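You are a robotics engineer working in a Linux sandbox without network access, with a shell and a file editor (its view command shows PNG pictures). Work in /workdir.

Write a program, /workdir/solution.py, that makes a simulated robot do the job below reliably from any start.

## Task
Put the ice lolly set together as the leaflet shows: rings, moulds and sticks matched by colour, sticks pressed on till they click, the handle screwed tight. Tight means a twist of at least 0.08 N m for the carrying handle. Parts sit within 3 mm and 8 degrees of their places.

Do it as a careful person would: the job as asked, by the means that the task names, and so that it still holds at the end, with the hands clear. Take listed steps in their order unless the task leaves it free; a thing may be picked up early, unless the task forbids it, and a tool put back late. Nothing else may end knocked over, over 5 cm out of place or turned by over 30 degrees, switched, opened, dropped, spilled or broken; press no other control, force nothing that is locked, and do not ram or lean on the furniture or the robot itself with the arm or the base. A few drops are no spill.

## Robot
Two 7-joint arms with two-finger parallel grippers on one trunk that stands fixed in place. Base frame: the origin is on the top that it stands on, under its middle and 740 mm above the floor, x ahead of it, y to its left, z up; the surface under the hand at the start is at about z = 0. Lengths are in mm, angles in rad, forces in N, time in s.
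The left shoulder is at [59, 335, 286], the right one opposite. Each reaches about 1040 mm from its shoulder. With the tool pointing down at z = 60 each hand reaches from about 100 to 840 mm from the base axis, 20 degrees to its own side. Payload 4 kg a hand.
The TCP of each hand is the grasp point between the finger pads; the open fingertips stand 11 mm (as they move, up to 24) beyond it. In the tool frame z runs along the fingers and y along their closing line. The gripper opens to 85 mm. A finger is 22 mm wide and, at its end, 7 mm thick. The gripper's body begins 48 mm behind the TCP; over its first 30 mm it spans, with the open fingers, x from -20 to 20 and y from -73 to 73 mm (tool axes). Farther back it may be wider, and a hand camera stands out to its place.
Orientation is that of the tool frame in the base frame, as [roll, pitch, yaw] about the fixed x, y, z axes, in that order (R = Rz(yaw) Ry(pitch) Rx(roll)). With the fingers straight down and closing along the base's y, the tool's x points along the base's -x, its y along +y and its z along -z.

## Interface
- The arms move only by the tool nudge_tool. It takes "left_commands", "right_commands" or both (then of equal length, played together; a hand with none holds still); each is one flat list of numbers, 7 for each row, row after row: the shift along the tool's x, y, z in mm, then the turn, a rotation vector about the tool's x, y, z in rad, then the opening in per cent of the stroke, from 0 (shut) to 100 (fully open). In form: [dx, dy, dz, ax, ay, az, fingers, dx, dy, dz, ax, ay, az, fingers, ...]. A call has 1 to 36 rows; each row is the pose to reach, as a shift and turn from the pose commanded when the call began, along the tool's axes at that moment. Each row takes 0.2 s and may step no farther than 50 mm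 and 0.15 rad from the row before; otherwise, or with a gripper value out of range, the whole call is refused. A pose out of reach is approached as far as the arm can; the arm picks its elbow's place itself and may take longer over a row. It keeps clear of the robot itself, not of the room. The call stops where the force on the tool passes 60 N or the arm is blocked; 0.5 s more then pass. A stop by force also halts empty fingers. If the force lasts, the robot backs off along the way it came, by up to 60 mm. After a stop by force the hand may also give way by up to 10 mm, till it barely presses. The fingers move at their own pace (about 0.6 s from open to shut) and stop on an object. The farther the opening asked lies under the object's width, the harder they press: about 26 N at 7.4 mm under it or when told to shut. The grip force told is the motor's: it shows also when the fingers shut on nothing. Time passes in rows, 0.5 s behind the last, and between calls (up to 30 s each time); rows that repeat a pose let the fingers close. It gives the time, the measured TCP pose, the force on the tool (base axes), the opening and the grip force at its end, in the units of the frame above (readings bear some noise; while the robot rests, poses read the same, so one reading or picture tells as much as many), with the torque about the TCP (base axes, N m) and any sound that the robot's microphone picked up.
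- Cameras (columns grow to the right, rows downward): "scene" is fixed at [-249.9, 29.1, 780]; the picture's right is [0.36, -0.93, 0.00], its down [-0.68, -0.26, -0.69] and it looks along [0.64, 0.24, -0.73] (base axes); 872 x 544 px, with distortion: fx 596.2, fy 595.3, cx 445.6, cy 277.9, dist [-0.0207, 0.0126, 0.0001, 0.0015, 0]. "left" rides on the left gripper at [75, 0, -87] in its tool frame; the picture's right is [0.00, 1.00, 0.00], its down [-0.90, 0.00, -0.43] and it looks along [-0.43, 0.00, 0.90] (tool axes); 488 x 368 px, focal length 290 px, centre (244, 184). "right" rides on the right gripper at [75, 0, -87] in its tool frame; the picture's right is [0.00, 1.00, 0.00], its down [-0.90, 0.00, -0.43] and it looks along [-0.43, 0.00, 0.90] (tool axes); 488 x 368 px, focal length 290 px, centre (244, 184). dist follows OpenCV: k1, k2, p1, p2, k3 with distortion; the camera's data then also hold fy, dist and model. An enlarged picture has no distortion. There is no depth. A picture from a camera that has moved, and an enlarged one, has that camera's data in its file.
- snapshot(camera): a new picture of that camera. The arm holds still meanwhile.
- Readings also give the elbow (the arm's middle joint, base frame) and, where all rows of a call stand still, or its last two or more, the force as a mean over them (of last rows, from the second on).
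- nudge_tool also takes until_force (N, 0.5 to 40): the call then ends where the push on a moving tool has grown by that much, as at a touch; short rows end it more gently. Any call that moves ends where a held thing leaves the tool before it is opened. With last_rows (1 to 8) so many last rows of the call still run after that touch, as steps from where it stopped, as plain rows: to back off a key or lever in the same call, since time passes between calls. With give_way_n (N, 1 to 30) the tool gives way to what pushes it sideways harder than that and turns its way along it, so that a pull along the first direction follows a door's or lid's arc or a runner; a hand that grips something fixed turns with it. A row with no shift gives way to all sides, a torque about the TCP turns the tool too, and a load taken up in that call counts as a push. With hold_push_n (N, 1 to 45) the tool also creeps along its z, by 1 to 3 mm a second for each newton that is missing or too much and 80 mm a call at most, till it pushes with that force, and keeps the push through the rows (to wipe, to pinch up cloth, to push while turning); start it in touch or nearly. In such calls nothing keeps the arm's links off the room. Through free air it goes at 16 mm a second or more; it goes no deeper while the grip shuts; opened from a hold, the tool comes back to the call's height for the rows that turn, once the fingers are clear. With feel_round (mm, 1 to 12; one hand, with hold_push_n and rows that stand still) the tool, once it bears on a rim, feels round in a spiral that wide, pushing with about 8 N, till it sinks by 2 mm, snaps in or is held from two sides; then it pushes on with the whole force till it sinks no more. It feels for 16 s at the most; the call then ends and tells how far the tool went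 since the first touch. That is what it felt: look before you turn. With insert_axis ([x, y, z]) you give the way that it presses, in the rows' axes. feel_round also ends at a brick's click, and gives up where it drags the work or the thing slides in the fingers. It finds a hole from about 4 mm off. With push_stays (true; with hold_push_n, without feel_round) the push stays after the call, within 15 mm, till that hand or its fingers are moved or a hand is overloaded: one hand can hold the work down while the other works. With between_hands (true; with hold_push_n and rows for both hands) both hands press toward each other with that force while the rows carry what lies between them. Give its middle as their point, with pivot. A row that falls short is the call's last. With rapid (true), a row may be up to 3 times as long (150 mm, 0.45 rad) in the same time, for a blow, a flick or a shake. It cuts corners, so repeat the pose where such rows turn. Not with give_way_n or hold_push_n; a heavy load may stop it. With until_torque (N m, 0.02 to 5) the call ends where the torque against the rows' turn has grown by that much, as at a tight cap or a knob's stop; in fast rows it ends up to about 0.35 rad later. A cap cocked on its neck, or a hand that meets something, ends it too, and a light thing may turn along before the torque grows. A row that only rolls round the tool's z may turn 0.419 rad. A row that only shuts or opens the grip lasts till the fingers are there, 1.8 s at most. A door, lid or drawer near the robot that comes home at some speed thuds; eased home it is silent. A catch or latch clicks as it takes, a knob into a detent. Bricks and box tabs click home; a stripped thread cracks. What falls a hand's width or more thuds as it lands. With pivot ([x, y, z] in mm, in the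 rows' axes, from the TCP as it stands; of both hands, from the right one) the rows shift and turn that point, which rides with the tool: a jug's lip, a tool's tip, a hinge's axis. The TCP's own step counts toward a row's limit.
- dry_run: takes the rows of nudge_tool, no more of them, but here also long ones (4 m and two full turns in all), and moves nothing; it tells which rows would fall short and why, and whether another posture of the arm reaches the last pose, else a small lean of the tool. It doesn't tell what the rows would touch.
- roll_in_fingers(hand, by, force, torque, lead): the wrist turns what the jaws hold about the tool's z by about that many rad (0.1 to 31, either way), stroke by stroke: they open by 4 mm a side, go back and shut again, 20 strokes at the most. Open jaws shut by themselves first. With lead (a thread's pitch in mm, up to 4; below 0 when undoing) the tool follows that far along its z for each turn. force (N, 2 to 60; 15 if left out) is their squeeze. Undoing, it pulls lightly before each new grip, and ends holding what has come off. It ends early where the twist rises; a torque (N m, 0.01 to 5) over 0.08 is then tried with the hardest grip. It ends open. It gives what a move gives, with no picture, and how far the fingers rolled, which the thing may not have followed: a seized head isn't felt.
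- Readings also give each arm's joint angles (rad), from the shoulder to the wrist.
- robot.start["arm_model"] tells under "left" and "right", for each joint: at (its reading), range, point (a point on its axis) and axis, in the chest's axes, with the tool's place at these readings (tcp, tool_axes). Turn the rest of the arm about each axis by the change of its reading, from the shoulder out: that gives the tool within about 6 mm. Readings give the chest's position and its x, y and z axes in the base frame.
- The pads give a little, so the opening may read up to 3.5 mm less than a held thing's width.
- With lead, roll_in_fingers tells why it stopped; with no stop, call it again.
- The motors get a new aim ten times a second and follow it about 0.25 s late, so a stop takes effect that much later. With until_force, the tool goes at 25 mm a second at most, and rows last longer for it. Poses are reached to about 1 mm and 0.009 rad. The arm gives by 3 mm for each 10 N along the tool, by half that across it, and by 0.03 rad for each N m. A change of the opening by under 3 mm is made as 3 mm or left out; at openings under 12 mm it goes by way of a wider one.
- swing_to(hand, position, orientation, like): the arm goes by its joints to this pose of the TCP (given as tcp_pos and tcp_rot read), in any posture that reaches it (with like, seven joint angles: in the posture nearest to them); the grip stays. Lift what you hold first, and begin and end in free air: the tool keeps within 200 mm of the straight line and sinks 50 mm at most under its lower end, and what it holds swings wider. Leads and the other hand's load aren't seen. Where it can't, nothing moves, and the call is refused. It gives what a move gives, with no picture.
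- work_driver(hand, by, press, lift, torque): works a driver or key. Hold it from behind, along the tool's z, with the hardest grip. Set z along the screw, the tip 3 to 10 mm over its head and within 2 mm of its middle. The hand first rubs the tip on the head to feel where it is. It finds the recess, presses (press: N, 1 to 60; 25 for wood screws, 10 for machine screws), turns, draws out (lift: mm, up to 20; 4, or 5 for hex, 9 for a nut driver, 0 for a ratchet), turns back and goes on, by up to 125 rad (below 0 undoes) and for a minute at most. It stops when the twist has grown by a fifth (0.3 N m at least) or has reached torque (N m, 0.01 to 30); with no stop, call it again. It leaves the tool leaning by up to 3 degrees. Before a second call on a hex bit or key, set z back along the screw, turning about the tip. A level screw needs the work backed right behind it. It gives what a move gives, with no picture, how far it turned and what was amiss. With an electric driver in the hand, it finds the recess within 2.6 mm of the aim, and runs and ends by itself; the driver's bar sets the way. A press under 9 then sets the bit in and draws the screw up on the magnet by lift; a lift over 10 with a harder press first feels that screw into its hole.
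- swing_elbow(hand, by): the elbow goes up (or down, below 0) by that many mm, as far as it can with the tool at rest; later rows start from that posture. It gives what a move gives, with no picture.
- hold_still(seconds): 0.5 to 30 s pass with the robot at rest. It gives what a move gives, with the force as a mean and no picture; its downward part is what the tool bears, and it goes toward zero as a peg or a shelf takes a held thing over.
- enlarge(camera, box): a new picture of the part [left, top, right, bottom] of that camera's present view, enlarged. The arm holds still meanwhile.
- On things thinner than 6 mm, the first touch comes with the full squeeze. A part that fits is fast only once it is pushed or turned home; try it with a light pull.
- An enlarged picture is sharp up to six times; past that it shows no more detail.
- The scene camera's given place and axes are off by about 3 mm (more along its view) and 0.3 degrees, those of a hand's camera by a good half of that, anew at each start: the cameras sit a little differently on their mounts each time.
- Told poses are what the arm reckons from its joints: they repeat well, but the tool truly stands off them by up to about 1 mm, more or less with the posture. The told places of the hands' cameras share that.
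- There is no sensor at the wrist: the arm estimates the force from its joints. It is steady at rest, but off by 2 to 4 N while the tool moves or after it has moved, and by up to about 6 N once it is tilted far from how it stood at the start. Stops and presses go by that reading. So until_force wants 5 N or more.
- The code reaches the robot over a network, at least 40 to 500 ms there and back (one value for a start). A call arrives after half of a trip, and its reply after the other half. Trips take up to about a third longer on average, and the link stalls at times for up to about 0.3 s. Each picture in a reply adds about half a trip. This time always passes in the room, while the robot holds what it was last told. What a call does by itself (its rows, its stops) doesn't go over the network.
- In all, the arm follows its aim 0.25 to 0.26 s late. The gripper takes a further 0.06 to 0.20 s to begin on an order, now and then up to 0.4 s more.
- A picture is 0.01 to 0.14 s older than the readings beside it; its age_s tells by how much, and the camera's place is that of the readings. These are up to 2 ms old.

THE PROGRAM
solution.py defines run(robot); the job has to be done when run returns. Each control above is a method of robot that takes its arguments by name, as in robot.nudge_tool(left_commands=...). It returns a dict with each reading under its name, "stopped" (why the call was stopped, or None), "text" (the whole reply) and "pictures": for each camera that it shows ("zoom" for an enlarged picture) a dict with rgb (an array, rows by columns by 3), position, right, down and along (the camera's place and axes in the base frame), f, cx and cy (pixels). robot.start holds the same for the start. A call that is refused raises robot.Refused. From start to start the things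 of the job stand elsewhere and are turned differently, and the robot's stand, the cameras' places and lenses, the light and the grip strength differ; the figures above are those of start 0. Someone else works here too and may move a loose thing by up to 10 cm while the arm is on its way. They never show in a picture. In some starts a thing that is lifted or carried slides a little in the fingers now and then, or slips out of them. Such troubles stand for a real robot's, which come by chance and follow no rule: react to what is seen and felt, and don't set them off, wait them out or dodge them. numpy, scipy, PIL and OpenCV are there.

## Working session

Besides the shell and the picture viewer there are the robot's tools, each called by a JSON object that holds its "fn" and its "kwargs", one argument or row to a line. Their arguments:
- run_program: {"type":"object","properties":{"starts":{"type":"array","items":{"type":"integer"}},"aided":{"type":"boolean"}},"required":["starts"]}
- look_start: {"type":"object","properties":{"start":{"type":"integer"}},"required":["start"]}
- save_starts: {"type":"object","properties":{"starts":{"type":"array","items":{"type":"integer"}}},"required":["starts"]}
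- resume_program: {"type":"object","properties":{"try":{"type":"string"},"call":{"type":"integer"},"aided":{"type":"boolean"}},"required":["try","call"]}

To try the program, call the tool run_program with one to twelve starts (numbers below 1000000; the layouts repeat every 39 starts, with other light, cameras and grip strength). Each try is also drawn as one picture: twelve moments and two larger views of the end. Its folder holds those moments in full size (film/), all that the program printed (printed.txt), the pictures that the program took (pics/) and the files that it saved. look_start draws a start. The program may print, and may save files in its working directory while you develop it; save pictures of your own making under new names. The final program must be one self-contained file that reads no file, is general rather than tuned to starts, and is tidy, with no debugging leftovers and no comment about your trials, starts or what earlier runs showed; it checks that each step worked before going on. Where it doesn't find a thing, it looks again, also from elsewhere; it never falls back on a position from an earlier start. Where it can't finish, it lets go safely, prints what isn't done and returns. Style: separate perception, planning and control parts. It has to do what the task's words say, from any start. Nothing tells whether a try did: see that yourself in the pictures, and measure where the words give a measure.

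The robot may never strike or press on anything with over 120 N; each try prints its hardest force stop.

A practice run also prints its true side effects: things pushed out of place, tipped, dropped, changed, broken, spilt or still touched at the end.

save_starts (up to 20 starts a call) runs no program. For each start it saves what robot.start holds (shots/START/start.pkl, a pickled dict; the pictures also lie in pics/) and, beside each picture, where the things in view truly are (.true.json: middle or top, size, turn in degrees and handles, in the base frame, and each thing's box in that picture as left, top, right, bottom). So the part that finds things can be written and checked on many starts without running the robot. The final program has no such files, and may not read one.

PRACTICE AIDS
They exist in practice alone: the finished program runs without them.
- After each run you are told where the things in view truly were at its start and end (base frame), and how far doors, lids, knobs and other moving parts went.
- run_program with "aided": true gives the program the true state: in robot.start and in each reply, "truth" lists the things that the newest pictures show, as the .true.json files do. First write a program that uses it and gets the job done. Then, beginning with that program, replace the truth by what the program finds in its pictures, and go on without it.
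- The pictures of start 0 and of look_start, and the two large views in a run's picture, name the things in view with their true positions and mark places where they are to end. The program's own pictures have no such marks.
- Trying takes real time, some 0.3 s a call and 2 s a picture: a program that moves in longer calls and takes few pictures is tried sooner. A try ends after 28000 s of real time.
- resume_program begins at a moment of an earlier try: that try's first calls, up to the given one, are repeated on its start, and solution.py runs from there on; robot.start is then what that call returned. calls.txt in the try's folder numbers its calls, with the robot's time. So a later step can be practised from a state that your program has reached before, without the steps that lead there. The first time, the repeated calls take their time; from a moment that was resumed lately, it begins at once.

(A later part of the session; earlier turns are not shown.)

View /workdir/v/a.png

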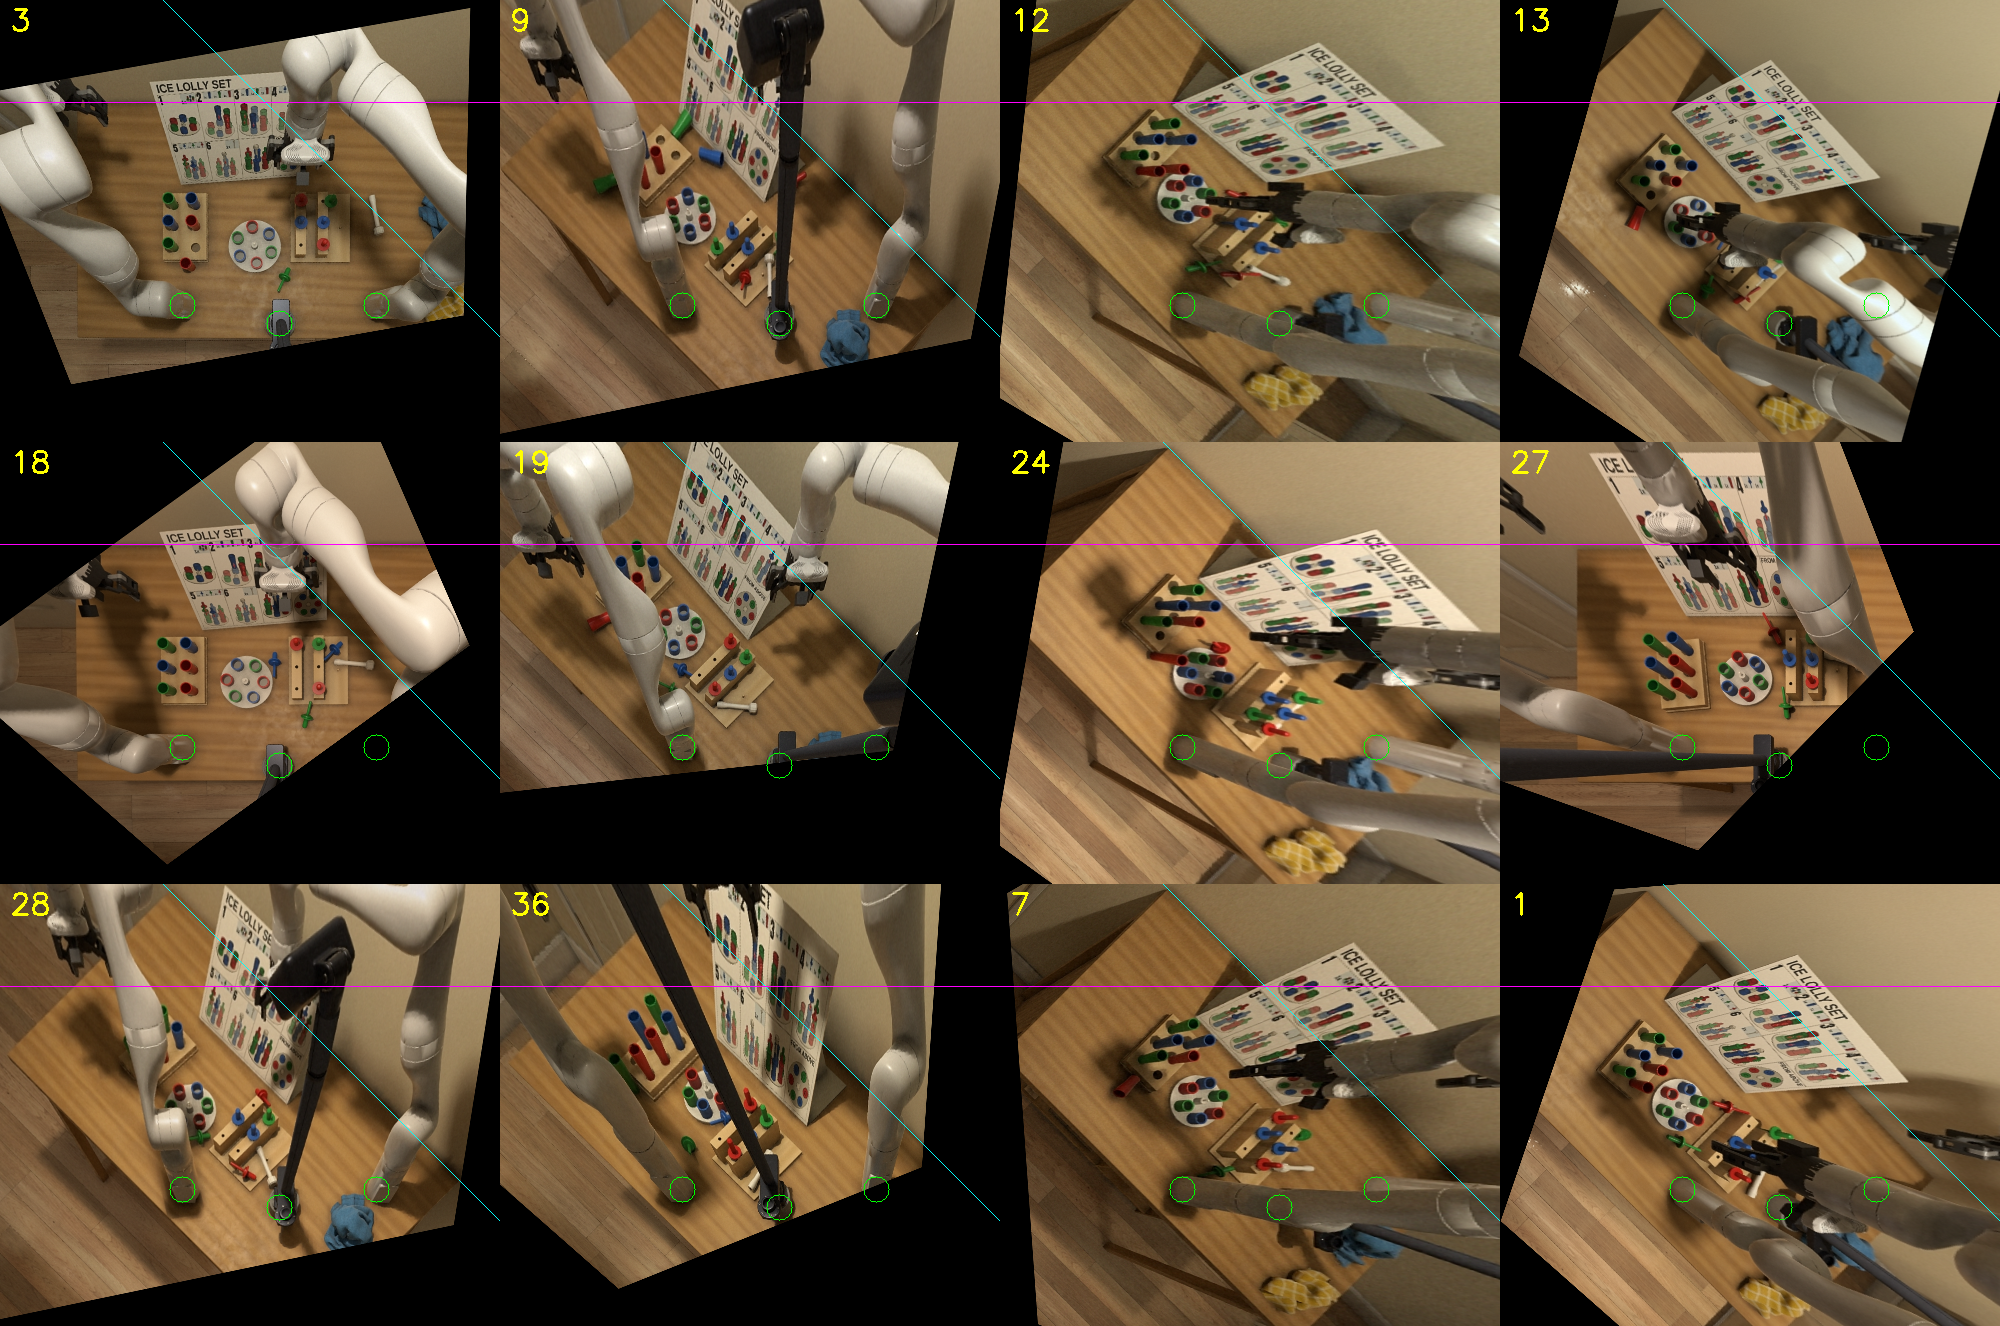

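```bash
mkdir -p /workdir/src; cd /workdir/src; cat > 00_head.py <<'E'
"""Puts the ice lolly set together: moulds into the rings, sticks onto the moulds, handle onto the stud.

The file runs from the bottom layer up: geometry, shapes, perception, planning, control, the job.
Lengths are in mm, angles in rad, forces in N, torques in N m; places are in the robot's base frame.
"""
import itertools
from dataclasses import dataclass, field, replace

import cv2
import numpy as np
from scipy import ndimage, optimize
from scipy.spatial.transform import Rotation

HANDS = ("left", "right")
COLOURS = ("blue", "green", "red")
X, Y, UP = np.eye(3)


# ======================================================================================
# Geometry
# ======================================================================================

def norm(v):
    return np.linalg.norm(v, axis=-1)


def unit(v):
    v = np.asarray(v, float)
    return v / np.maximum(norm(v), 1e-9)[..., None]


def wrap(angle):
    return (angle + np.pi) % (2 * np.pi) - np.pi


def heading(angle):
    """Level unit vector(s) at this angle from the base's x."""
    return np.stack([np.cos(angle), np.sin(angle), np.zeros_like(angle, dtype=float)], -1)


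def turn(axis, angle):
    """Rotation matrices about one unit axis, for one angle or an array of them."""
    k = np.array([[0, -axis[2], axis[1]], [axis[2], 0, -axis[0]], [-axis[1], axis[0], 0]], float)
    angle = np.asarray(angle, float)[..., None, None]
    return np.eye(3) + np.sin(angle) * k + (1 - np.cos(angle)) * (k @ k)


def from_rotvec(v):
    return Rotation.from_rotvec(v).as_matrix()


def to_rotvec(rot):
    return Rotation.from_matrix(rot).as_rotvec()


def angle_between(a, b):
    return float(np.arccos(np.clip(unit(a) @ unit(b), -1, 1)))


def rotation_onto(a, b):
    """The smallest rotation that takes direction a to direction b."""
    return from_rotvec(unit(np.cross(a, b)) * angle_between(a, b))


def frame_about(axis):
    """A frame whose z is this axis and whose y is level."""
    side = np.cross(UP, axis)
    side = unit(side) if norm(side) > 1e-3 else Y
    return np.column_stack([np.cross(side, axis), side, axis])


def pointing_down(yaw):
    """Tool axes with the fingers straight down and the camera's side towards this yaw."""
    return np.column_stack([heading(yaw), np.cross(-UP, heading(yaw)), -UP])


@dataclass
class Pose:
    """A place and axes; both may carry a leading batch dimension."""
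    pos: np.ndarray
    rot: np.ndarray

    def __getitem__(self, index):
        return Pose(self.pos[index], self.rot[index])

    def __matmul__(self, other):
        return Pose(self.pos + (self.rot @ other.pos[..., None])[..., 0], self.rot @ other.rot)

    def inverse(self):
        back = np.swapaxes(self.rot, -1, -2)
        return Pose(-(back @ self.pos[..., None])[..., 0], back)

    def apply(self, points):
        """Points (K, 3) given in these axes, in the outer frame: (..., K, 3)."""
        return points @ np.swapaxes(self.rot, -1, -2) + self.pos[..., None, :]

    def shifted(self, by):
        return Pose(self.pos + by, self.rot)

    def backed(self, by):
        """Drawn back along its own z."""
        return Pose(self.pos - by * self.rot[..., 2], self.rot)


class Box:
    def __init__(self, pose, low, high):
        low, high = np.array(low, float), np.array(high, float)
        self.rot, self.half = pose.rot, (high - low) / 2
        self.centre = pose.pos + pose.rot @ (low + self.half)
        self.reach = norm(self.half)

    def distance(self, points):
        over = np.abs((points - self.centre) @ self.rot) - self.half
        return norm(np.maximum(over, 0)) + np.minimum(over.max(-1), 0)


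class Cylinder:
    def __init__(self, start, end, radius):
        start, end = np.array(start, float), np.array(end, float)
        self.centre, self.axis = (start + end) / 2, unit(end - start)
        self.half, self.radius = norm(end - start) / 2, radius
        self.reach = np.hypot(self.half, radius)

    def distance(self, points):
        offset = points - self.centre
        along = offset @ self.axis
        out = np.sqrt(np.maximum((offset * offset).sum(-1) - along * along, 0)) - self.radius
        over = np.abs(along) - self.half
        return np.hypot(np.maximum(out, 0), np.maximum(over, 0)) + np.minimum(np.maximum(out, over), 0)


class Balls:
    """A body given as spheres: rows of x, y, z, radius."""

    def __init__(self, centres, radii):
        self.centres, self.radii = centres, radii
        self.centre = centres.mean(0)
        self.reach = (norm(centres - self.centre) + radii).max()

    def distance(self, points):
        squares = ((points * points).sum(-1)[..., None] - 2 * points @ self.centres.T
                   + (self.centres * self.centres).sum(-1))
        return (np.sqrt(np.maximum(squares, 0)) - self.radii).min(-1)


def gaps(solids, centres, radii, far=60.0):
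    """The gap from each sphere (..., K) to the nearest solid, capped at far."""
    points = centres.reshape(-1, 3)
    sizes = np.broadcast_to(radii, centres.shape[:-1]).ravel()
    gap = np.full(len(points), float(far))
    if len(points):
        low, high = points.min(0), points.max(0)
        squares = (points * points).sum(-1)
        for solid in solids:
            c, reach = solid.centre, solid.reach + far
            if norm(c - np.clip(c, low, high)) > reach + sizes.max():
                continue
            near = np.flatnonzero(squares - 2 * (points @ c) + c @ c < (reach + sizes) ** 2)
            gap[near] = np.minimum(gap[near], solid.distance(points[near]) - sizes[near])
    return gap.reshape(centres.shape[:-1])
E
cat > 10_shapes.py <<'E'


# ======================================================================================
# Shapes of the set, its boards and the robot
# ======================================================================================

# Outlines of the turned parts as (height above the foot, radius), from the foot's middle to the top's.
PROFILES = {
    "mould": np.array([(0, 0), (0, 12.7), (1.5, 14.2), (30, 14.2), (62, 17.9), (78, 17.9), (78, 0)], float),
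    "stick": np.array([(0, 0), (0, 2.8), (2, 4.25), (49, 4.25), (49, 14.6), (53, 14.6), (53, 20.5), (55.5, 21),
                       (57.5, 20.4), (58, 7.5), (92, 7.5), (95, 4.6), (95, 0)], float),
    "handle": np.array([(0, 0), (0, 10), (16, 10), (34, 7), (105, 7), (111, 15.6), (127, 15.6), (132, 12),
                        (132, 0)], float),
}
# The same as stacks of cylinders (from, to, radius), for keeping clear of them.
STACKS = {
    "mould": ((0, 34, 14.6), (34, 50, 16.5), (50, 78, 18)),
    "stick": ((0, 49, 4.3), (49, 53, 14.7), (53, 58, 21), (58, 95, 7.5)),
    "handle": ((0, 26, 10), (26, 106, 7.6), (106, 132, 16)),
}
LENGTHS = {kind: profile[-1, 0] for kind, profile in PROFILES.items()}

STAND_RADIUS, STAND_FLOOR = 88.0, 10.0
RING_CIRCLE, RING_RADIUS, RING_BORE, RING_TOP = 60.0, 19.0, 15.0, 36.0
RING_COLOURS = ("red", "green", "blue") * 2       # anticlockwise from the stand's own x
BOSS_TOP, STUD_TOP = 30.0, 44.0
STICK_SEAT = 25.0                                 # a clicked stick's foot above its mould's foot
THREAD_START, THREAD_PITCH = 35.0, 1.25           # the handle's foot as it meets the thread


@dataclass(eq=False)
class Part:
    kind: str
    colour: str
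    foot: np.ndarray
    axis: np.ndarray
    support: float = 0.0          # the share of its outline that the pictures bear out

    @property
    def name(self):
        return "handle" if self.kind == "handle" else f"{self.colour} {self.kind}"

    @property
    def middle(self):
        return self.at(LENGTHS[self.kind] / 2)

    @property
    def top(self):
        return self.at(LENGTHS[self.kind])

    @property
    def pose(self):
        return Pose(self.foot, frame_about(self.axis))

    def at(self, height):
        return self.foot + height * self.axis

    def moved(self, pose):
        return replace(self, foot=pose.pos + pose.rot @ self.foot, axis=pose.rot @ self.axis)

    def offset_from(self, other):
        return max(norm(self.foot - other.foot), norm(self.top - other.top))

    def solids(self):
        return [Cylinder(self.at(low), self.at(high), radius) for low, high, radius in STACKS[self.kind]]

    def balls(self):
        """Spheres that fill the part: their centres and radii."""
        rows = []
        for low, high, radius in STACKS[self.kind]:
            if high - low > radius:
                size = min(radius, (high - low) / 2)
                steps = int((high - low) / radius) + 1
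                rows += [(0, 0, s, radius) for s in np.linspace(low + size, high - size, steps)]
            else:
                size = (high - low) / 2
                rows += [(*((radius - size) * heading(a)[:2]), low + size, size) for a in np.arange(12) * np.pi / 6]
        rows = np.array(rows)
        return self.pose.apply(rows[:, :3]), rows[:, 3]


def flat_pose(x, y, yaw):
    return Pose(np.array([x, y, 0.0]), turn(UP, yaw))


def ring_centres(stand):
    """The middles of the rings' floors."""
    return stand.apply(RING_CIRCLE * heading(np.arange(6) * np.pi / 3) + STAND_FLOOR * UP)


def stand_solids(stand):
    solids = [Cylinder(stand.pos, stand.pos + STAND_FLOOR * UP, STAND_RADIUS),
              Cylinder(stand.pos, stand.pos + BOSS_TOP * UP, 12), Cylinder(stand.pos, stand.pos + STUD_TOP * UP, 4)]
    return solids + [Cylinder(c, c + (RING_TOP - STAND_FLOOR) * UP, RING_RADIUS) for c in ring_centres(stand)]


ORIGIN = Pose(np.zeros(3), np.eye(3))
# The robot's own fixed parts: the mast between the arms, with its foot and bracket.
MAST = [Cylinder((0, 0, 0), (0, 0, 75), 48), Box(ORIGIN, (-50, -32, 70), (84, 32, 118)),
        Cylinder((0, 0, 100), (-150, 0, 950), 32)]

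STROKE = 85.0


def fingertip(width):
    """How far the fingertips stand beyond the TCP at this opening."""
    return float(np.interp(width, (0, 17, 38, 60, 85), (24, 23.5, 22, 18.5, 11)))


def gripper_balls(width):
    """Spheres that fill the gripper, its camera and the wrist, in the tool frame: centres and radii."""
    tip, pad = fingertip(width), width / 2
    knuckle = np.array([pad + 22, tip - 50])
    crank = np.array([np.interp(width, (0, 38, 85), (53, 60, 62)), np.interp(width, (0, 38, 85), (-63, -73, -87))])
    finger = [(x, pad + 3, tip - 3, 3.3) for x in (-7.7, 0, 7.7)]
    finger += [(x, pad + y, tip - 1, 1.2) for x in (-9.8, 9.8) for y in (1.2, 5.3)]
    finger += [(x, pad + 3, tip - z, 3) for x in (-8, 8) for z in (9, 16, 23, 30)]
    finger += [(x, pad + 7, tip - z, 7) for x in (-3, 3) for z in (12, 22, 32)]
    finger += [(x, pad + 9, tip - 44, 9) for x in (-6, 6)]
    finger += [(x, *(knuckle + (crank - knuckle) * t), 8.5) for x in (-6, 6) for t in (0, 0.33, 0.67, 1)]
    finger += [(x, (pad + 7) * (1 - t) + 13 * t, (tip - 44) * (1 - t) - 78 * t, 8) for x in (-12, 12) for t in (0.25, 0.6)]
    rows = finger + [(x, -y, z, r) for x, y, z, r in finger]
    rows += [(0, 0, -67, 20), (0, -23, -85, 21), (0, 23, -85, 21)]
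    rows += [(*(26 * heading(a)[:2]), -115, 15) for a in np.arange(8) * np.pi / 4]
    rows += [(0, 0, z, 41) for z in (-140, -170, -200, -230)] + [(0, 0, z, 48) for z in (-265, -305)]
    rows += [(-42, 0, -96, 19), (-42, 0, -110, 19), (82, 0, -100, 20), (54, 0, -114, 9)]
    rows += [(62, y, -152, 15) for y in (-33, -11, 11, 33)] + [(42, y, -152, 15) for y in (-33, 33)]
    rows = np.array(rows, float)
    return rows[:, :3], rows[:, 3]
E
cat > 40_kin.py <<'E'


# ======================================================================================
# Planning: kinematics
# ======================================================================================

class Kinematics:
    """One arm as the robot describes it; joint vectors may be stacked along a first axis."""

    SWIVELS = np.radians([0, 20, -20, 40, -40, 60, -60])

    def __init__(self, model, chest):
        self.reference = np.array(model["at"])
        self.limits = np.array(model["range"])
        self.points = chest.apply(np.array(model["point"]))
        self.axes = unit(np.array(model["axis"]) @ chest.rot.T)
        axes = Rotation.from_matrix(np.array(model["tool_axes"]).T).as_matrix()
        self.tool = chest @ Pose(np.array(model["tcp"]), axes)
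        tool, points, axes = self.chain(np.zeros((1, 7)))
        self.signs = np.sign(axes[0].sum(-1))
        self.upright_tool = tool.rot[0]
        self.shoulder = np.array([*points[0, 0, :2], points[0, 1, 2]])
        self.upper, self.fore, self.wrist = np.diff([*points[0, 1::2, 2], tool.pos[0, 2]])

    def chain(self, q):
        """The tool's poses, and a point and the direction of each joint's axis."""
        rot, shift = np.broadcast_to(np.eye(3), (len(q), 3, 3)), np.zeros((len(q), 3))
        points, axes = [], []
        for point, axis, angle in zip(self.points, self.axes, (q - self.reference).T):
            points.append(rot @ point + shift)
            axes.append(rot @ axis)
            rot = rot @ turn(axis, angle)
            shift = points[-1] - rot @ point
        return Pose(shift, rot) @ self.tool, np.stack(points, 1), np.stack(axes, 1)

    def forward(self, q):
        return self.chain(np.atleast_2d(q))[0][0]

    def room(self, q):
        """How far the tightest joint is from its stop; a straight elbow counts as a stop too."""
        room = np.minimum(q - self.limits[:, 0], self.limits[:, 1] - q)
        room[..., 3] = np.minimum(room[..., 3] + 0.08, (q[..., 3] - 0.25) * 0.8)
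        return room.min(-1)

    def postures(self, tool):
        """Nearly exact joint solutions (N, M, 7) for tool poses (N), and which of them exist (N, M)."""
        reach = tool.pos - self.wrist * tool.rot[..., 2] - self.shoulder
        span = norm(reach)[:, None]
        bend = (span ** 2 - self.upper ** 2 - self.fore ** 2) / (2 * self.upper * self.fore)
        along = unit(reach)[:, None]
        above = unit(UP - along * along[..., 2:])
        out = np.cos(self.SWIVELS)[:, None] * above + np.sin(self.SWIVELS)[:, None] * np.cross(along, above)
        lean = np.clip((span ** 2 + self.upper ** 2 - self.fore ** 2) / (2 * span * self.upper), -1, 1)[..., None]
        upper = lean * along + np.sqrt(1 - lean ** 2) * out
        a1, a2 = np.arctan2(upper[..., 1], upper[..., 0]), np.arccos(np.clip(upper[..., 2], -1, 1))
        rot = turn(UP, a1) @ turn(Y, a2)
        fore = np.einsum("nmji,nmj->nmi", rot, reach[:, None] - self.upper * upper)
        a3 = np.arctan2(fore[..., 1], fore[..., 0])
        a4 = np.broadcast_to(np.arccos(np.clip(bend, -1, 1)), a3.shape)
        rest = np.swapaxes(rot @ turn(UP, a3) @ turn(Y, a4), -1, -2) @ (tool.rot @ self.upright_tool.T)[:, None]
        a5, a6 = np.arctan2(rest[..., 1, 2], rest[..., 0, 2]), np.arccos(np.clip(rest[..., 2, 2], -1, 1))
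        a7 = np.arctan2(rest[..., 2, 1], -rest[..., 2, 0])
        q = np.concatenate([np.stack([*shoulder, a4, *wrist], -1)
                            for shoulder in ((a1, a2, a3), (a1 + np.pi, -a2, a3 + np.pi))
                            for wrist in ((a5, a6, a7), (a5 + np.pi, -a6, a7 + np.pi))], 1)
        q = wrap(q * self.signs)
        return q, (np.abs(bend) < 1) & (self.room(q) > 0)

    def solve(self, tool, q, rounds=8):
        """Joints for a tool pose by least motion from q, or None where they don't get there."""
        q = np.array(q, float)
        for _ in range(rounds):
            now, points, axes = self.chain(q[None])
            error = np.concatenate([(tool.pos - now.pos[0]) / 300, to_rotvec(tool.rot @ now.rot[0].T)])
            if norm(error) < 1e-3:
                return q
            jacobian = np.hstack([np.cross(axes[0], now.pos - points[0]) / 300, axes[0]]).T
            step = jacobian.T @ np.linalg.solve(jacobian @ jacobian.T + 1e-4 * np.eye(6), error)
            q += step * min(1, 0.4 / np.abs(step).max())
        return None

    def follow(self, q, tools, room=0.04):
        """Joints along straight moves from q through these tool poses, or None where a stop is met."""
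        track, last = [], self.forward(q)
        for tool in tools:
            spin = to_rotvec(tool.rot @ last.rot.T)
            steps = int(max(norm(tool.pos - last.pos) / 30, norm(spin) / 0.2)) + 1
            for t in np.arange(1, steps + 1) / steps:
                q = self.solve(Pose(last.pos + t * (tool.pos - last.pos), from_rotvec(t * spin) @ last.rot), q)
                if q is None or self.room(q) < room:
                    return None
                track.append(q)
            last = tool
        return np.array(track)

    def column(self):
        return Cylinder(self.shoulder * (1, 1, 0), self.shoulder + 50 * UP, 54)

    def link_balls(self, points):
        """Spheres that fill the upper arm (the first five) and the forearm, from the joints' points."""
        t = np.linspace(0.2, 1, 5)[:, None]
        shoulder, elbow, wrist = (points[..., i, None, :] for i in (1, 3, 5))
        centres = np.concatenate([shoulder + t * (elbow - shoulder), elbow + (t - 0.1) * (wrist - elbow)], -2)
        return centres, np.array([62.0] * 5 + [58, 54, 50, 50, 50])
E
cat > 60_arm.py <<'E'


# ======================================================================================
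# Control: the arms
# ======================================================================================

class Arm:
    """One arm's controls and newest readings. It keeps count of the pose last commanded."""

    def __init__(self, rig, hand):
        self.rig, self.hand = rig, hand
        self.kinematics = Kinematics(rig.robot.start["arm_model"][hand], rig.chest)
        self.commanded = self.pose
        self.opening = min(self.width, STROKE)
        self.held = None          # the part in the fingers, in the tool frame

    def read(self, name):
        return np.array(self.rig.readings[f"{self.hand}_{name}"], float)

    @property
    def pose(self):
        return Pose(self.read("tcp_pos"), Rotation.from_euler("xyz", self.read("tcp_rot")).as_matrix())

    @property
    def joints(self):
        return self.read("joint angles")

    @property
    def width(self):
        return float(self.read("grip_width"))

    def rows_to(self, goal, step, spin_step=0.14):
        """Rows (shift and turn) for a straight move from the commanded pose."""
        change = self.commanded.inverse() @ goal
        spin = to_rotvec(change.rot)
        count = int(max(norm(change.pos) / step, norm(spin) / spin_step)) + 1
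        return np.arange(1, count + 1)[:, None] / count * np.concatenate([change.pos, spin])

    def commands(self, rows):
        fingers = np.full((len(rows), 1), 100 * self.opening / STROKE)
        return {f"{self.hand}_commands": np.hstack([rows, fingers]).round(5).ravel().tolist()}

    def play(self, rows, **options):
        """Runs rows in one call; returns why the call stopped early, or None."""
        start = self.commanded
        stopped = self.rig.call("nudge_tool", **self.commands(rows), **options)["stopped"]
        self.commanded = start @ Pose(rows[-1, :3], from_rotvec(rows[-1, 3:]))
        way = unit(self.commanded.pos - start.pos)
        if stopped and "on the row's line" in stopped:
            rot = self.pose.rot if norm(rows[-1, 3:]) > 0.01 else start.rot
            self.commanded = Pose(start.pos + way * (way @ (self.pose.pos - start.pos)), rot)
        elif stopped or "hold_push_n" in options:
            self.commanded = self.pose
        return stopped

    def glide(self, goal, step=40.0, **options):
        """Straight to a pose, step mm in each fifth of a second; returns why it stopped early, or None."""
        while True:
            rows = self.rows_to(goal, step)
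            stopped = self.play(rows[:36], **options)
            if stopped or len(rows) <= 36:
                return stopped

    def can_glide(self, goal):
        reply = self.rig.robot.dry_run(**self.commands(self.rows_to(goal, 40.0)[:36]))
        return "fall short" not in reply["text"]

    def roll(self, by, **options):
        """Turns the tool about its own z."""
        count = int(abs(by) / options.pop("step", 0.4)) + 1
        return self.play(np.outer(np.arange(1, count + 1) / count, [0, 0, 0, 0, 0, by]), **options)

    def swing(self, goal, joints):
        """By the joints to a pose, in the posture given; returns why it stopped early, or None."""
        orientation = Rotation.from_matrix(goal.rot).as_euler("xyz")
        try:
            stopped = self.rig.call("swing_to", hand=self.hand, position=goal.pos.tolist(),
                                    orientation=orientation.tolist(), like=joints.tolist())["stopped"]
        except self.rig.robot.Refused as refusal:
            return f"refused: {refusal}"
        self.commanded = self.pose if stopped else goal
        return stopped

    def set_fingers(self, width):
        self.opening = float(np.clip(width, 0, STROKE))
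        self.play(np.zeros((1, 6)))


class Rig:
    """The robot as a whole: its two arms and the newest readings."""

    def __init__(self, robot):
        self.robot, self.readings, self.sounds = robot, dict(robot.start), []
        self.chest = Pose(np.array(robot.start["chest position"]), np.array(robot.start["chest axes"]).T)
        self.arms = {hand: Arm(self, hand) for hand in HANDS}

    def call(self, control, **arguments):
        reply = getattr(self.robot, control)(**arguments)
        self.readings.update(reply)
        if reply.get("heard"):
            self.sounds.append(str(reply["heard"]))
        return reply

    def other(self, arm):
        return self.arms["right" if arm.hand == "left" else "left"]
E
cd /workdir; cat > dev/survey_exp.py <<'E'

import pickle
def run(robot):
    rig=Rig(robot); log=[]
    L,R=rig.arms['left'],rig.arms['right']
    def snap(a,tag):
        z=robot.snapshot(camera=a.hand)
        log.append(dict(tag=tag,hand=a.hand,pic=z['pictures'][a.hand],truth=z.get('truth'),readings={k:v for k,v in rig.readings.items() if k not in('pictures','truth','arm_model')}))
    def posture(a,pos,j7):
        k=a.kinematics
        best=None
        yaws=np.arange(0,2*np.pi,.05)
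        T=Pose(np.tile(np.array(pos,float),(len(yaws),1)),np.array([pointing_down(y) for y in yaws]))
        q,ok=k.postures(T)
        ref=np.array([0,0,0,1.8,0,1.2,j7])
        c=(np.abs(q-ref)*[0.3,0,1,0,1,0,3]).sum(-1)+1e3*~ok
        i,j=np.unravel_index(c.argmin(),c.shape)
        return T[i],k.solve(T[i],q[i,j],20)
    try:
        for a in (L,R): a.glide(Pose(np.array([*a.pose.pos[:2],390.]),a.pose.rot))
        for a,stations,park in ((L,[(380,280,380),(500,520,380),(280,500,380)],(200,480,450)),(R,[(260,90,380),(300,-170,380)],None)):
            if a is L: R.swing(*posture(R,(240,-220,430),R.joints[6]))
            for st in stations:
                s=np.sign(a.joints[6])
                T,q=posture(a,st,s*2.1)
                print(a.swing(T,q), (a.joints-q).round(2), (a.kinematics.forward(a.joints).pos-a.pose.pos).round(1), rig.readings['t'])
                snap(a,'survey')
                for i in range(2):
                    a.roll(-s*a.kinematics.signs[6]*2.1); snap(a,'survey')
                print(a.joints.round(2),q.round(2))
            if park: a.swing(*posture(a,park,a.joints[6]))
        z=robot.snapshot(camera='scene'); log.append(dict(tag='scene',hand='scene',pic=z['pictures']['scene'],truth=z.get('truth'),readings={}))
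    finally: pickle.dump(log,open('log.pkl','wb'))
E
cat src/00_head.py src/10_shapes.py src/40_kin.py src/60_arm.py dev/survey_exp.py > solution.py
```

```text
(no output)
```

{"fn": "run_program", "kwargs": {
  "starts": [8],
  "aided": true
}}

```text
start 8: the program ran to its end; ended at 59 s after 35 calls; force stops 0; side effects: none; picture: runs/010_start8/film.png
truly, at the start (base frame, mm): lolly stand middle [388.0, 320.0, 22.0], turned -135.0 degrees; lolly mould middle [530.0, 431.0, 47.0], turned -135.0 degrees; lolly mould middle [531.0, 531.0, 47.0], turned -135.0 degrees; lolly mould middle [579.0, 381.0, 47.0], turned -135.0 degrees; lolly mould middle [385.0, 514.0, 17.0], turned -119.0 degrees; lolly mould middle [630.0, 432.0, 47.0], turned -135.0 degrees; lolly mould middle [581.0, 481.0, 47.0], turned -135.0 degrees; lolly stick middle [169.0, 170.0, 57.0], turned 48.0 degrees; lolly stick middle [248.0, 31.0, 31.0], turned -51.0 degrees; lolly stick middle [317.0, 237.0, 17.0], turned 73.0 degrees; lolly stick middle [445.0, 106.0, 23.0], turned -22.0 degrees; lolly stick middle [282.0, 329.0, 23.0], turned -48.0 degrees; lolly stick middle [201.0, 90.0, 31.0], turned -86.0 degrees; carrying handle middle [179.0, 1.0, 13.0], turned -134.0 degrees; lolly leaflet middle [591.0, 88.0, 133.0], turned -137.0 degrees; stick board middle [237.0, 138.0, 30.0], turned -135.0 degrees
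truly, at the end (base frame, mm): lolly stand middle [388.0, 320.0, 22.0], turned -135.0 degrees; lolly mould middle [530.0, 431.0, 47.0], turned -135.0 degrees; lolly mould middle [531.0, 531.0, 47.0], turned -135.0 degrees; lolly mould middle [579.0, 381.0, 47.0], turned -135.0 degrees; lolly mould middle [385.0, 514.0, 17.0], turned -119.0 degrees; lolly mould middle [630.0, 432.0, 47.0], turned -135.0 degrees; lolly mould middle [581.0, 481.0, 47.0], turned -135.0 degrees; lolly stick middle [169.0, 170.0, 57.0], turned 48.0 degrees; lolly stick middle [248.0, 31.0, 31.0], turned -51.0 degrees; lolly stick middle [317.0, 237.0, 17.0], turned 73.0 degrees; lolly stick middle [445.0, 106.0, 23.0], turned -22.0 degrees; lolly stick middle [282.0, 329.0, 23.0], turned -48.0 degrees; lolly stick middle [201.0, 90.0, 31.0], turned -86.0 degrees; carrying handle middle [179.0, 1.0, 13.0], turned -134.0 degrees
None [-0.  0. -0. -0.  0.  0.  0.] [0.1 0.3 0.4] 8.2
[ 0.08  0.02 -0.08  1.6   0.    1.51  2.1 ] [ 0.15  0.02  0.    1.6  -0.    1.52 -2.1 ]
None [-0.01 -0.   -0.01  0.01  0.   -0.    0.  ] [-0.3 -0.4 -0.2] 17.0
[ 0.26  0.66  1.44  1.15 -0.68  1.82 -1.57] [-0.41  0.4   0.    1.11 -0.    1.62  2.09]
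None [ 0.02 -0.    0.02  0.   -0.    0.   -0.  ] [ 0.2 -0.2 -0. ] 27.5
[ 1.43 -0.85  0.87  1.73  0.66  1.95  0.97] [-0.66 -0.09  0.    1.71  0.    1.52 -2.09]
None [-0.04  0.   -0.06 -0.    0.03 -0.   -0.03] [ 0.7 -0.2  0. ] 41.9
[ 1.84  0.69  1.56  1.2  -0.72  1.85 -1.47] [ 1.12  0.37  0.    1.17 -0.    1.61  2.13]
None [ 0.01  0.    0.01 -0.    0.    0.   -0.  ] [-0.2  0.1 -0.2] 52.7
[ 2.16 -0.36  1.13  1.71  0.34  1.6   0.11] [ 0.59 -0.06  0.    1.68  0.    1.52 -2.12]
```

```bash
cd /workdir; cat src/00_head.py src/10_shapes.py src/40_kin.py src/60_arm.py > dev/base.py; python3 - <<'E'
import sys; sys.path.insert(0,'dev')
from base import *
import pickle
st=pickle.load(open('shots/8/start.pkl','rb'))
ch=Pose(np.array(st['chest position']),np.array(st['chest axes']).T)
k=Kinematics(st['arm_model']['left'],ch); print(k.signs,k.shoulder,k.upper,k.fore,k.wrist)
for q,d in (([-0.66,-0.09,0,1.71,0,1.52,-2.09],1),([-0.41,0.4,0,1.11,0,1.62,2.09],-1)):
    q=np.array(q); T=k.forward(q)
    print(k.follow(q,[Pose(T.pos,T.rot@turn(UP,d*2.1)),Pose(T.pos,T.rot@turn(UP,d*4.2))])[-1].round(2))
log=pickle.load(open('runs/010_start8/log.pkl','rb'))
ims=[l['pic']['rgb'][:,:,::-1] for l in log[:15]]; ims.append(cv2.resize(log[15]['pic']['rgb'][:,:,::-1],(488,368)))
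cv2.imwrite('v/a.png',np.vstack([np.hstack(ims[r*4:r*4+4]) for r in range(4)]))
E
```

```text
[-1.  1.  1.  1.  1.  1.  1.] [ 59.966 329.988 285.8  ] 420.80613935187097 314.35043411272113 309.5000065186648
[-0.36 -0.1   0.26  1.72  0.03  1.52  2.07]
[ 0.07  0.47  0.85  1.13 -0.35  1.67 -1.83]
```

View /workdir/v/a.png

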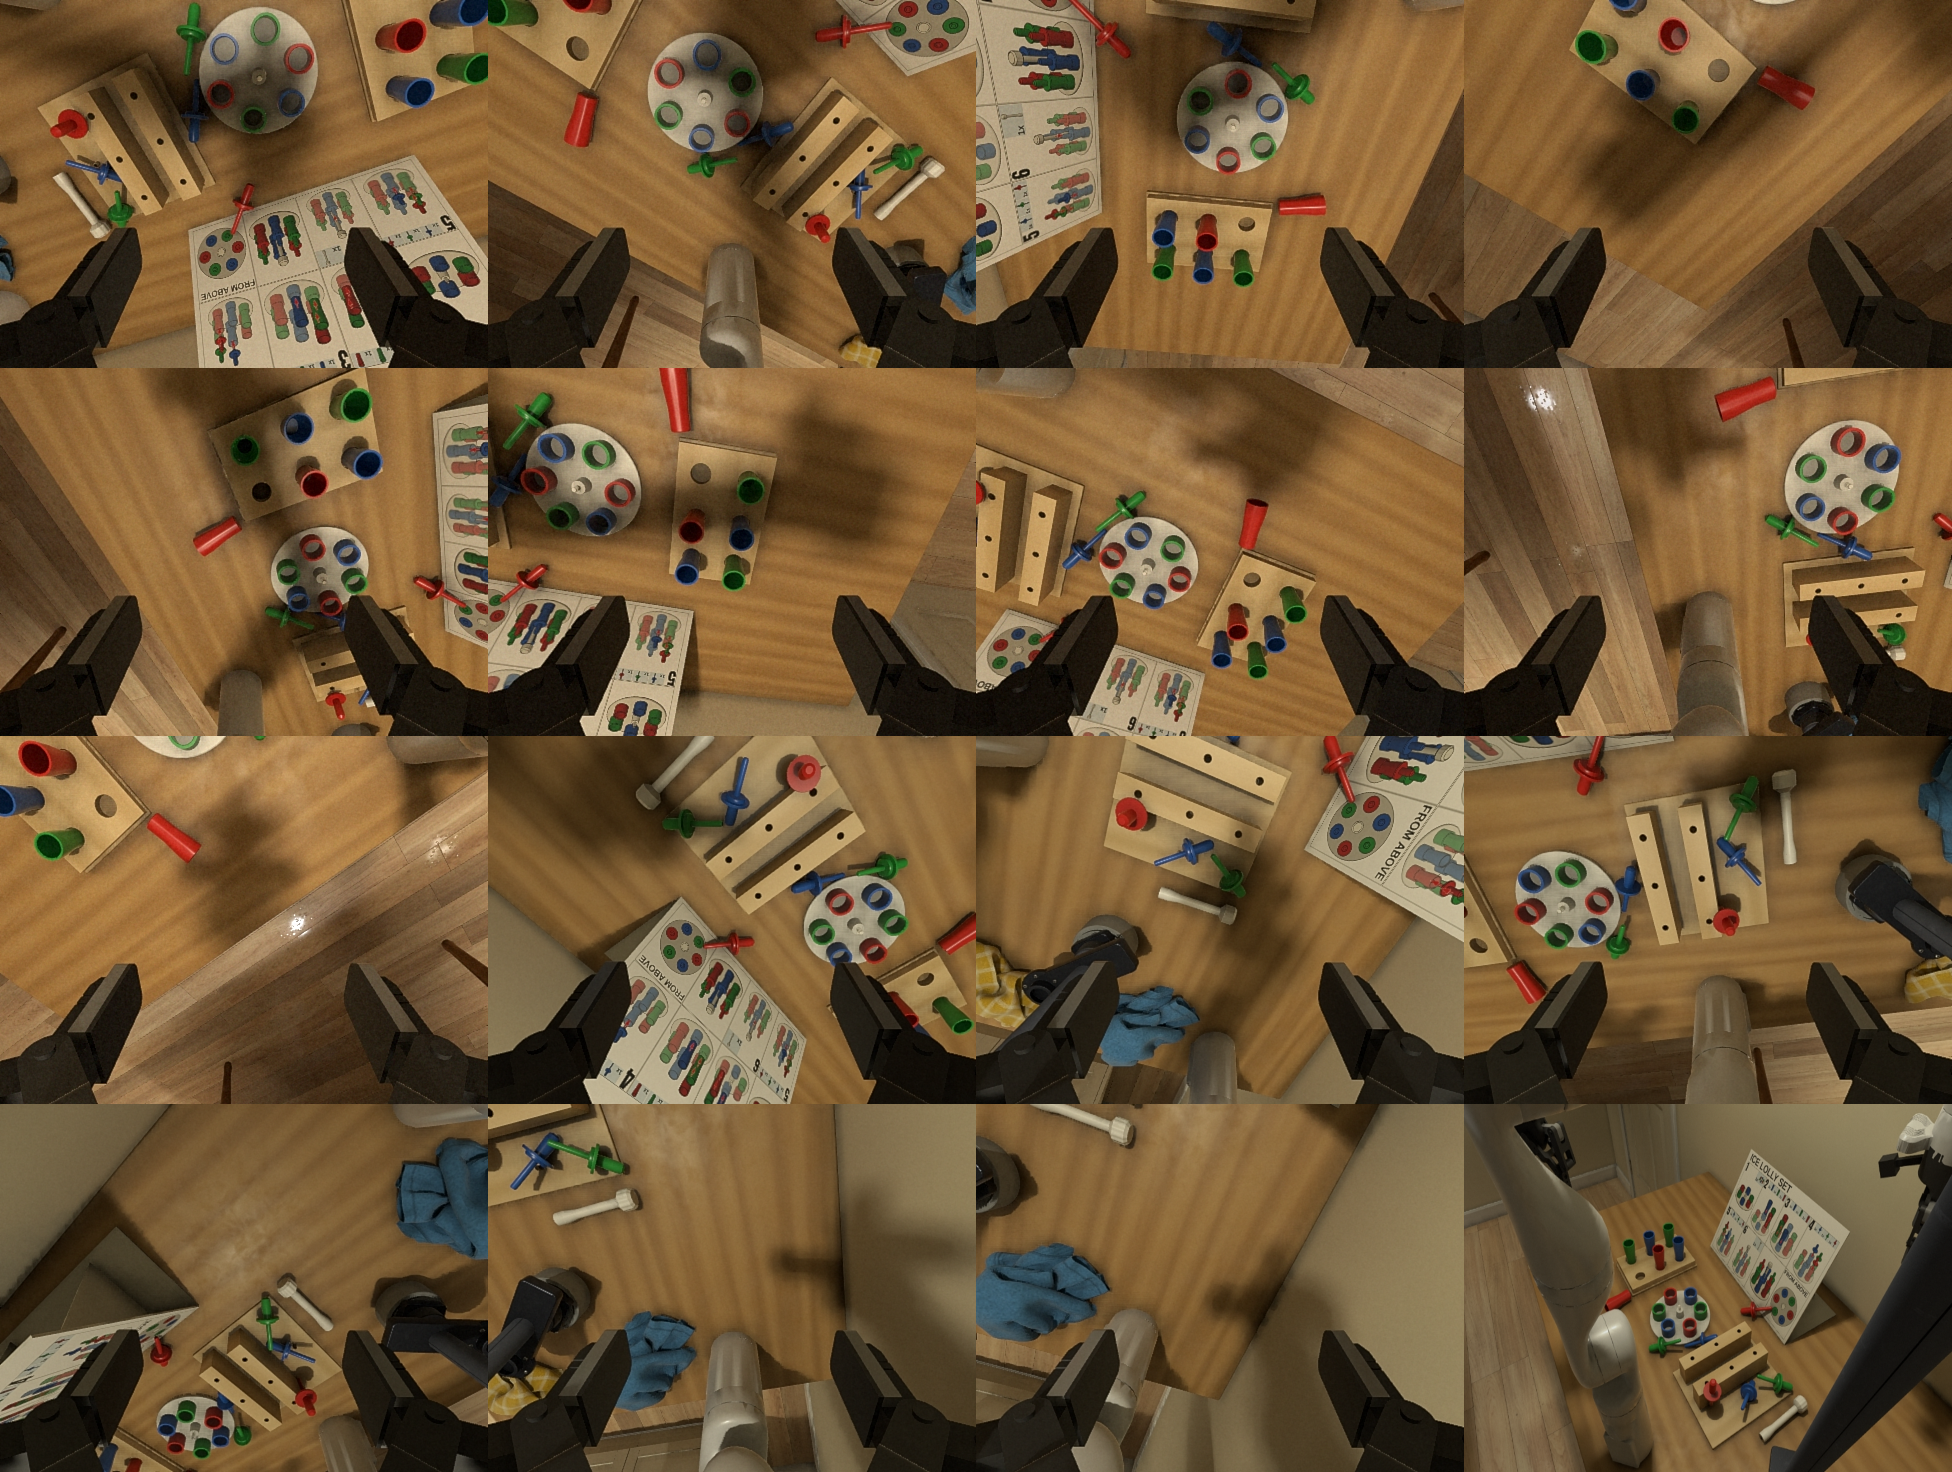

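```bash
cd /workdir; cat > dev/cover.py <<'E'
import sys; sys.path.insert(0,'dev')
from base import *
import pickle
st=pickle.load(open('shots/8/start.pkl','rb'))
ch=Pose(np.array(st['chest position']),np.array(st['chest axes']).T)
CAM=Pose(np.array([75,0,-87.]),np.array([[0,1,0],[-.9034,0,-.4289],[-.4289,0,.9034]]).T)
S={'left':[(300,480,-30),(380,620,-70),(600,580,-130),(420,440,-140),(340,270,-175),(600,330,160),(520,330,80),(330,330,60)],
   'right':[(270,130,-10),(240,-60,10),(260,-150,-60),(380,-90,-130),(340,60,-180),(390,-60,110),(230,60,110)]}
xs,ys=np.arange(700,30,-50),np.arange(700,-401,-50)
G=np.stack(np.meshgrid(xs,ys,indexing='ij'),-1); G=np.concatenate([G,np.full(G.shape[:2]+(1,),30)],-1)
cnt=np.zeros(G.shape[:2],int)
for h in S:
    k=Kinematics(st['arm_model'][h],ch); q=np.array(st[h+'_joint angles'])
    for x,y,d in S[h]:
        T=Pose(np.array([x,y,380.]),pointing_down(np.radians(d+180)))
        Q,ok=k.postures(T[None]); c=np.abs(Q[0]-q).max(-1)+np.abs(np.tile(k.SWIVELS,4))*3+1e3*~ok[0]
        q1=k.solve(T,Q[0,c.argmin()],20); print(h,x,y,d,q1.round(2),np.abs(q1-q).max().round(2)); q=q1
        C=T@CAM; p=(G-C.pos)@C.rot; u=244+290*p[...,0]/p[...,2]; v=184+290*p[...,1]/p[...,2]
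        cnt+=(p[...,2]>0)&(u>15)&(u<473)&(v>15)&((v<215)|((abs(u-244)<90)&(v<350)))
print('     ',' '.join('%4d'%y for y in ys))
for x,r in zip(xs,cnt): print('%5d'%x,' '.join('%4d'%c for c in r))
E
python3 dev/cover.py
```

```text
left 300 480 -30 [-0.56 -0.07  0.    1.7   0.    1.52 -2.06] 0.5
left 380 620 -70 [-0.74  0.28  0.    1.29 -0.    1.57 -1.18] 0.87
left 600 580 -130 [-0.44  0.79  0.    0.42 -0.    1.92 -0.44] 0.87
left 420 440 -140 [-0.3   0.15  0.    1.46 -0.    1.53 -0.4 ] 1.04
left 340 270 -175 [ 0.21 -0.07  0.    1.69  0.    1.52 -0.29] 0.51
left 600 330 160 [-0.    0.58  0.    0.83 -0.    1.73  0.35] 0.86
left 520 330 80 [-0.    0.35  0.    1.19 -0.    1.6   1.75] 1.4
left 330 330 60 [-0.   -0.1   0.    1.72  0.    1.52  2.1 ] 0.53
right 270 130 -10 [ 1.14  0.48  0.    1.   -0.    1.67  1.83] 0.42
right 240 -60 10 [ 0.98  0.03  0.    1.6  -0.    1.52  2.34] 0.6
right 260 -150 -60 [ 0.73 -0.11  0.    1.72  0.    1.52  1.37] 0.97
right 380 -90 -130 [ 0.64  0.21  0.    1.39 -0.    1.54  0.23] 1.13
right 340 60 -180 [ 0.95  0.41  0.    1.11 -0.    1.63 -0.94] 1.18
right 390 -60 110 [ 0.68  0.27  0.    1.31 -0.    1.56 -1.9 ] 0.96
right 230 60 110 [ 1.16  0.27  0.    1.31 -0.    1.56 -2.38] 0.47
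       700  650  600  550  500  450  400  350  300  250  200  150  100   50    0  -50 -100 -150 -200 -250 -300 -350 -400
  700    3    4    5    4    3    4    4    4    5    6    6    5    4    3    3    3    2    1    0    0    0    0    0
  650    3    5    5    5    3    4    4    6    7    6    8    6    4    4    3    3    3    1    1    1    0    0    0
  600    6    6    5    5    5    5    5    7    6    6    7    8    5    4    3    4    4    3    1    1    1    1    2
  550    6    6    6    6    6    7    7    7    7    6    7    8    7    5    4    4    4    3    2    1    1    2    2
  500    5    5    6    6    7    8    8    9    8    9    8    8    7    7    4    5    4    3    2    2    2    2    2
  450    5    5    5    7    7    8    8    9   10   12   11   10    9    8    6    6    5    5    4    3    3    3    3
  400    4    4    6    8    9   10   10   11   12   12   10    8    9   10    7    7    6    6    5    4    3    3    2
  350    4    5    6    8    9   10   10   12   13   12   12    9    8    8    8    7    6    6    5    5    3    3    1
  300    4    4    7    7    7   10   11   11   12   10    9    9    8    8    8    7    6    6    6    5    3    3    2
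  250    2    4    5    8    8    9   12   11   12   10    9    9    9    7    7    8    7    6    6    4    4    3    2
  200    1    3    6    7    8    9   10   12   10    9    9    9    8    8    7    7    7    6    5    4    4    3    2
  150    1    4    6    6    6    6    9    9    8    8    7    6    6    7    7    7    6    6    4    4    3    2    2
  100    0    2    4    5    4    4    6    8    6    5    5    5    6    4    5    4    4    2    3    2    2    2    2
   50    0    0    1    2    2    2    5    5    3    3    4    4    4    4    4    4    3    1    1    2    2    2    2
```

```bash
cd /workdir; cat > dev/survey_exp.py <<'E'

import pickle
S={'left':[(300,480,-30),(380,620,-70),(570,560,-130),(420,440,-140),(340,270,-175),(590,330,160),(520,330,80),(330,330,60)],
   'right':[(270,130,-10),(240,-60,10),(260,-150,-60),(380,-90,-130),(340,60,-180),(390,-60,110),(230,60,110)]}
def run(robot):
    rig=Rig(robot); log=[]
    L,R=rig.arms['left'],rig.arms['right']
    def snap(h,tag):
        z=robot.snapshot(camera=h)
        log.append(dict(tag=tag,hand=h,pic=z['pictures'][h],truth=z.get('truth'),readings={k:v for k,v in rig.readings.items() if k not in('pictures','truth','arm_model')}))
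    def go(a,x,y,d,z=380.):
        k=a.kinematics
        T=Pose(np.array([x,y,z]),pointing_down(np.radians(d+180)))
        Q,ok=k.postures(T[None]); c=np.abs(Q[0]-a.joints).max(-1)+np.abs(np.tile(k.SWIVELS,4))*3+1e3*~ok[0]
        s=a.swing(T,k.solve(T,Q[0,c.argmin()],20))
        if s: print(s)
    try:
        for a in (L,R): a.glide(Pose(np.array([*a.pose.pos[:2],390.]),a.pose.rot))
        go(R,200,-180,0,450.)
        for v in S['left']: go(L,*v); snap('left','survey')
        go(L,230,500,100,450.)
        for v in S['right']: go(R,*v); snap('right','survey')
        snap('scene','scene')
    finally: pickle.dump(log,open('log.pkl','wb'))
E
cat dev/base.py dev/survey_exp.py > solution.py
```

```text
(no output)
```

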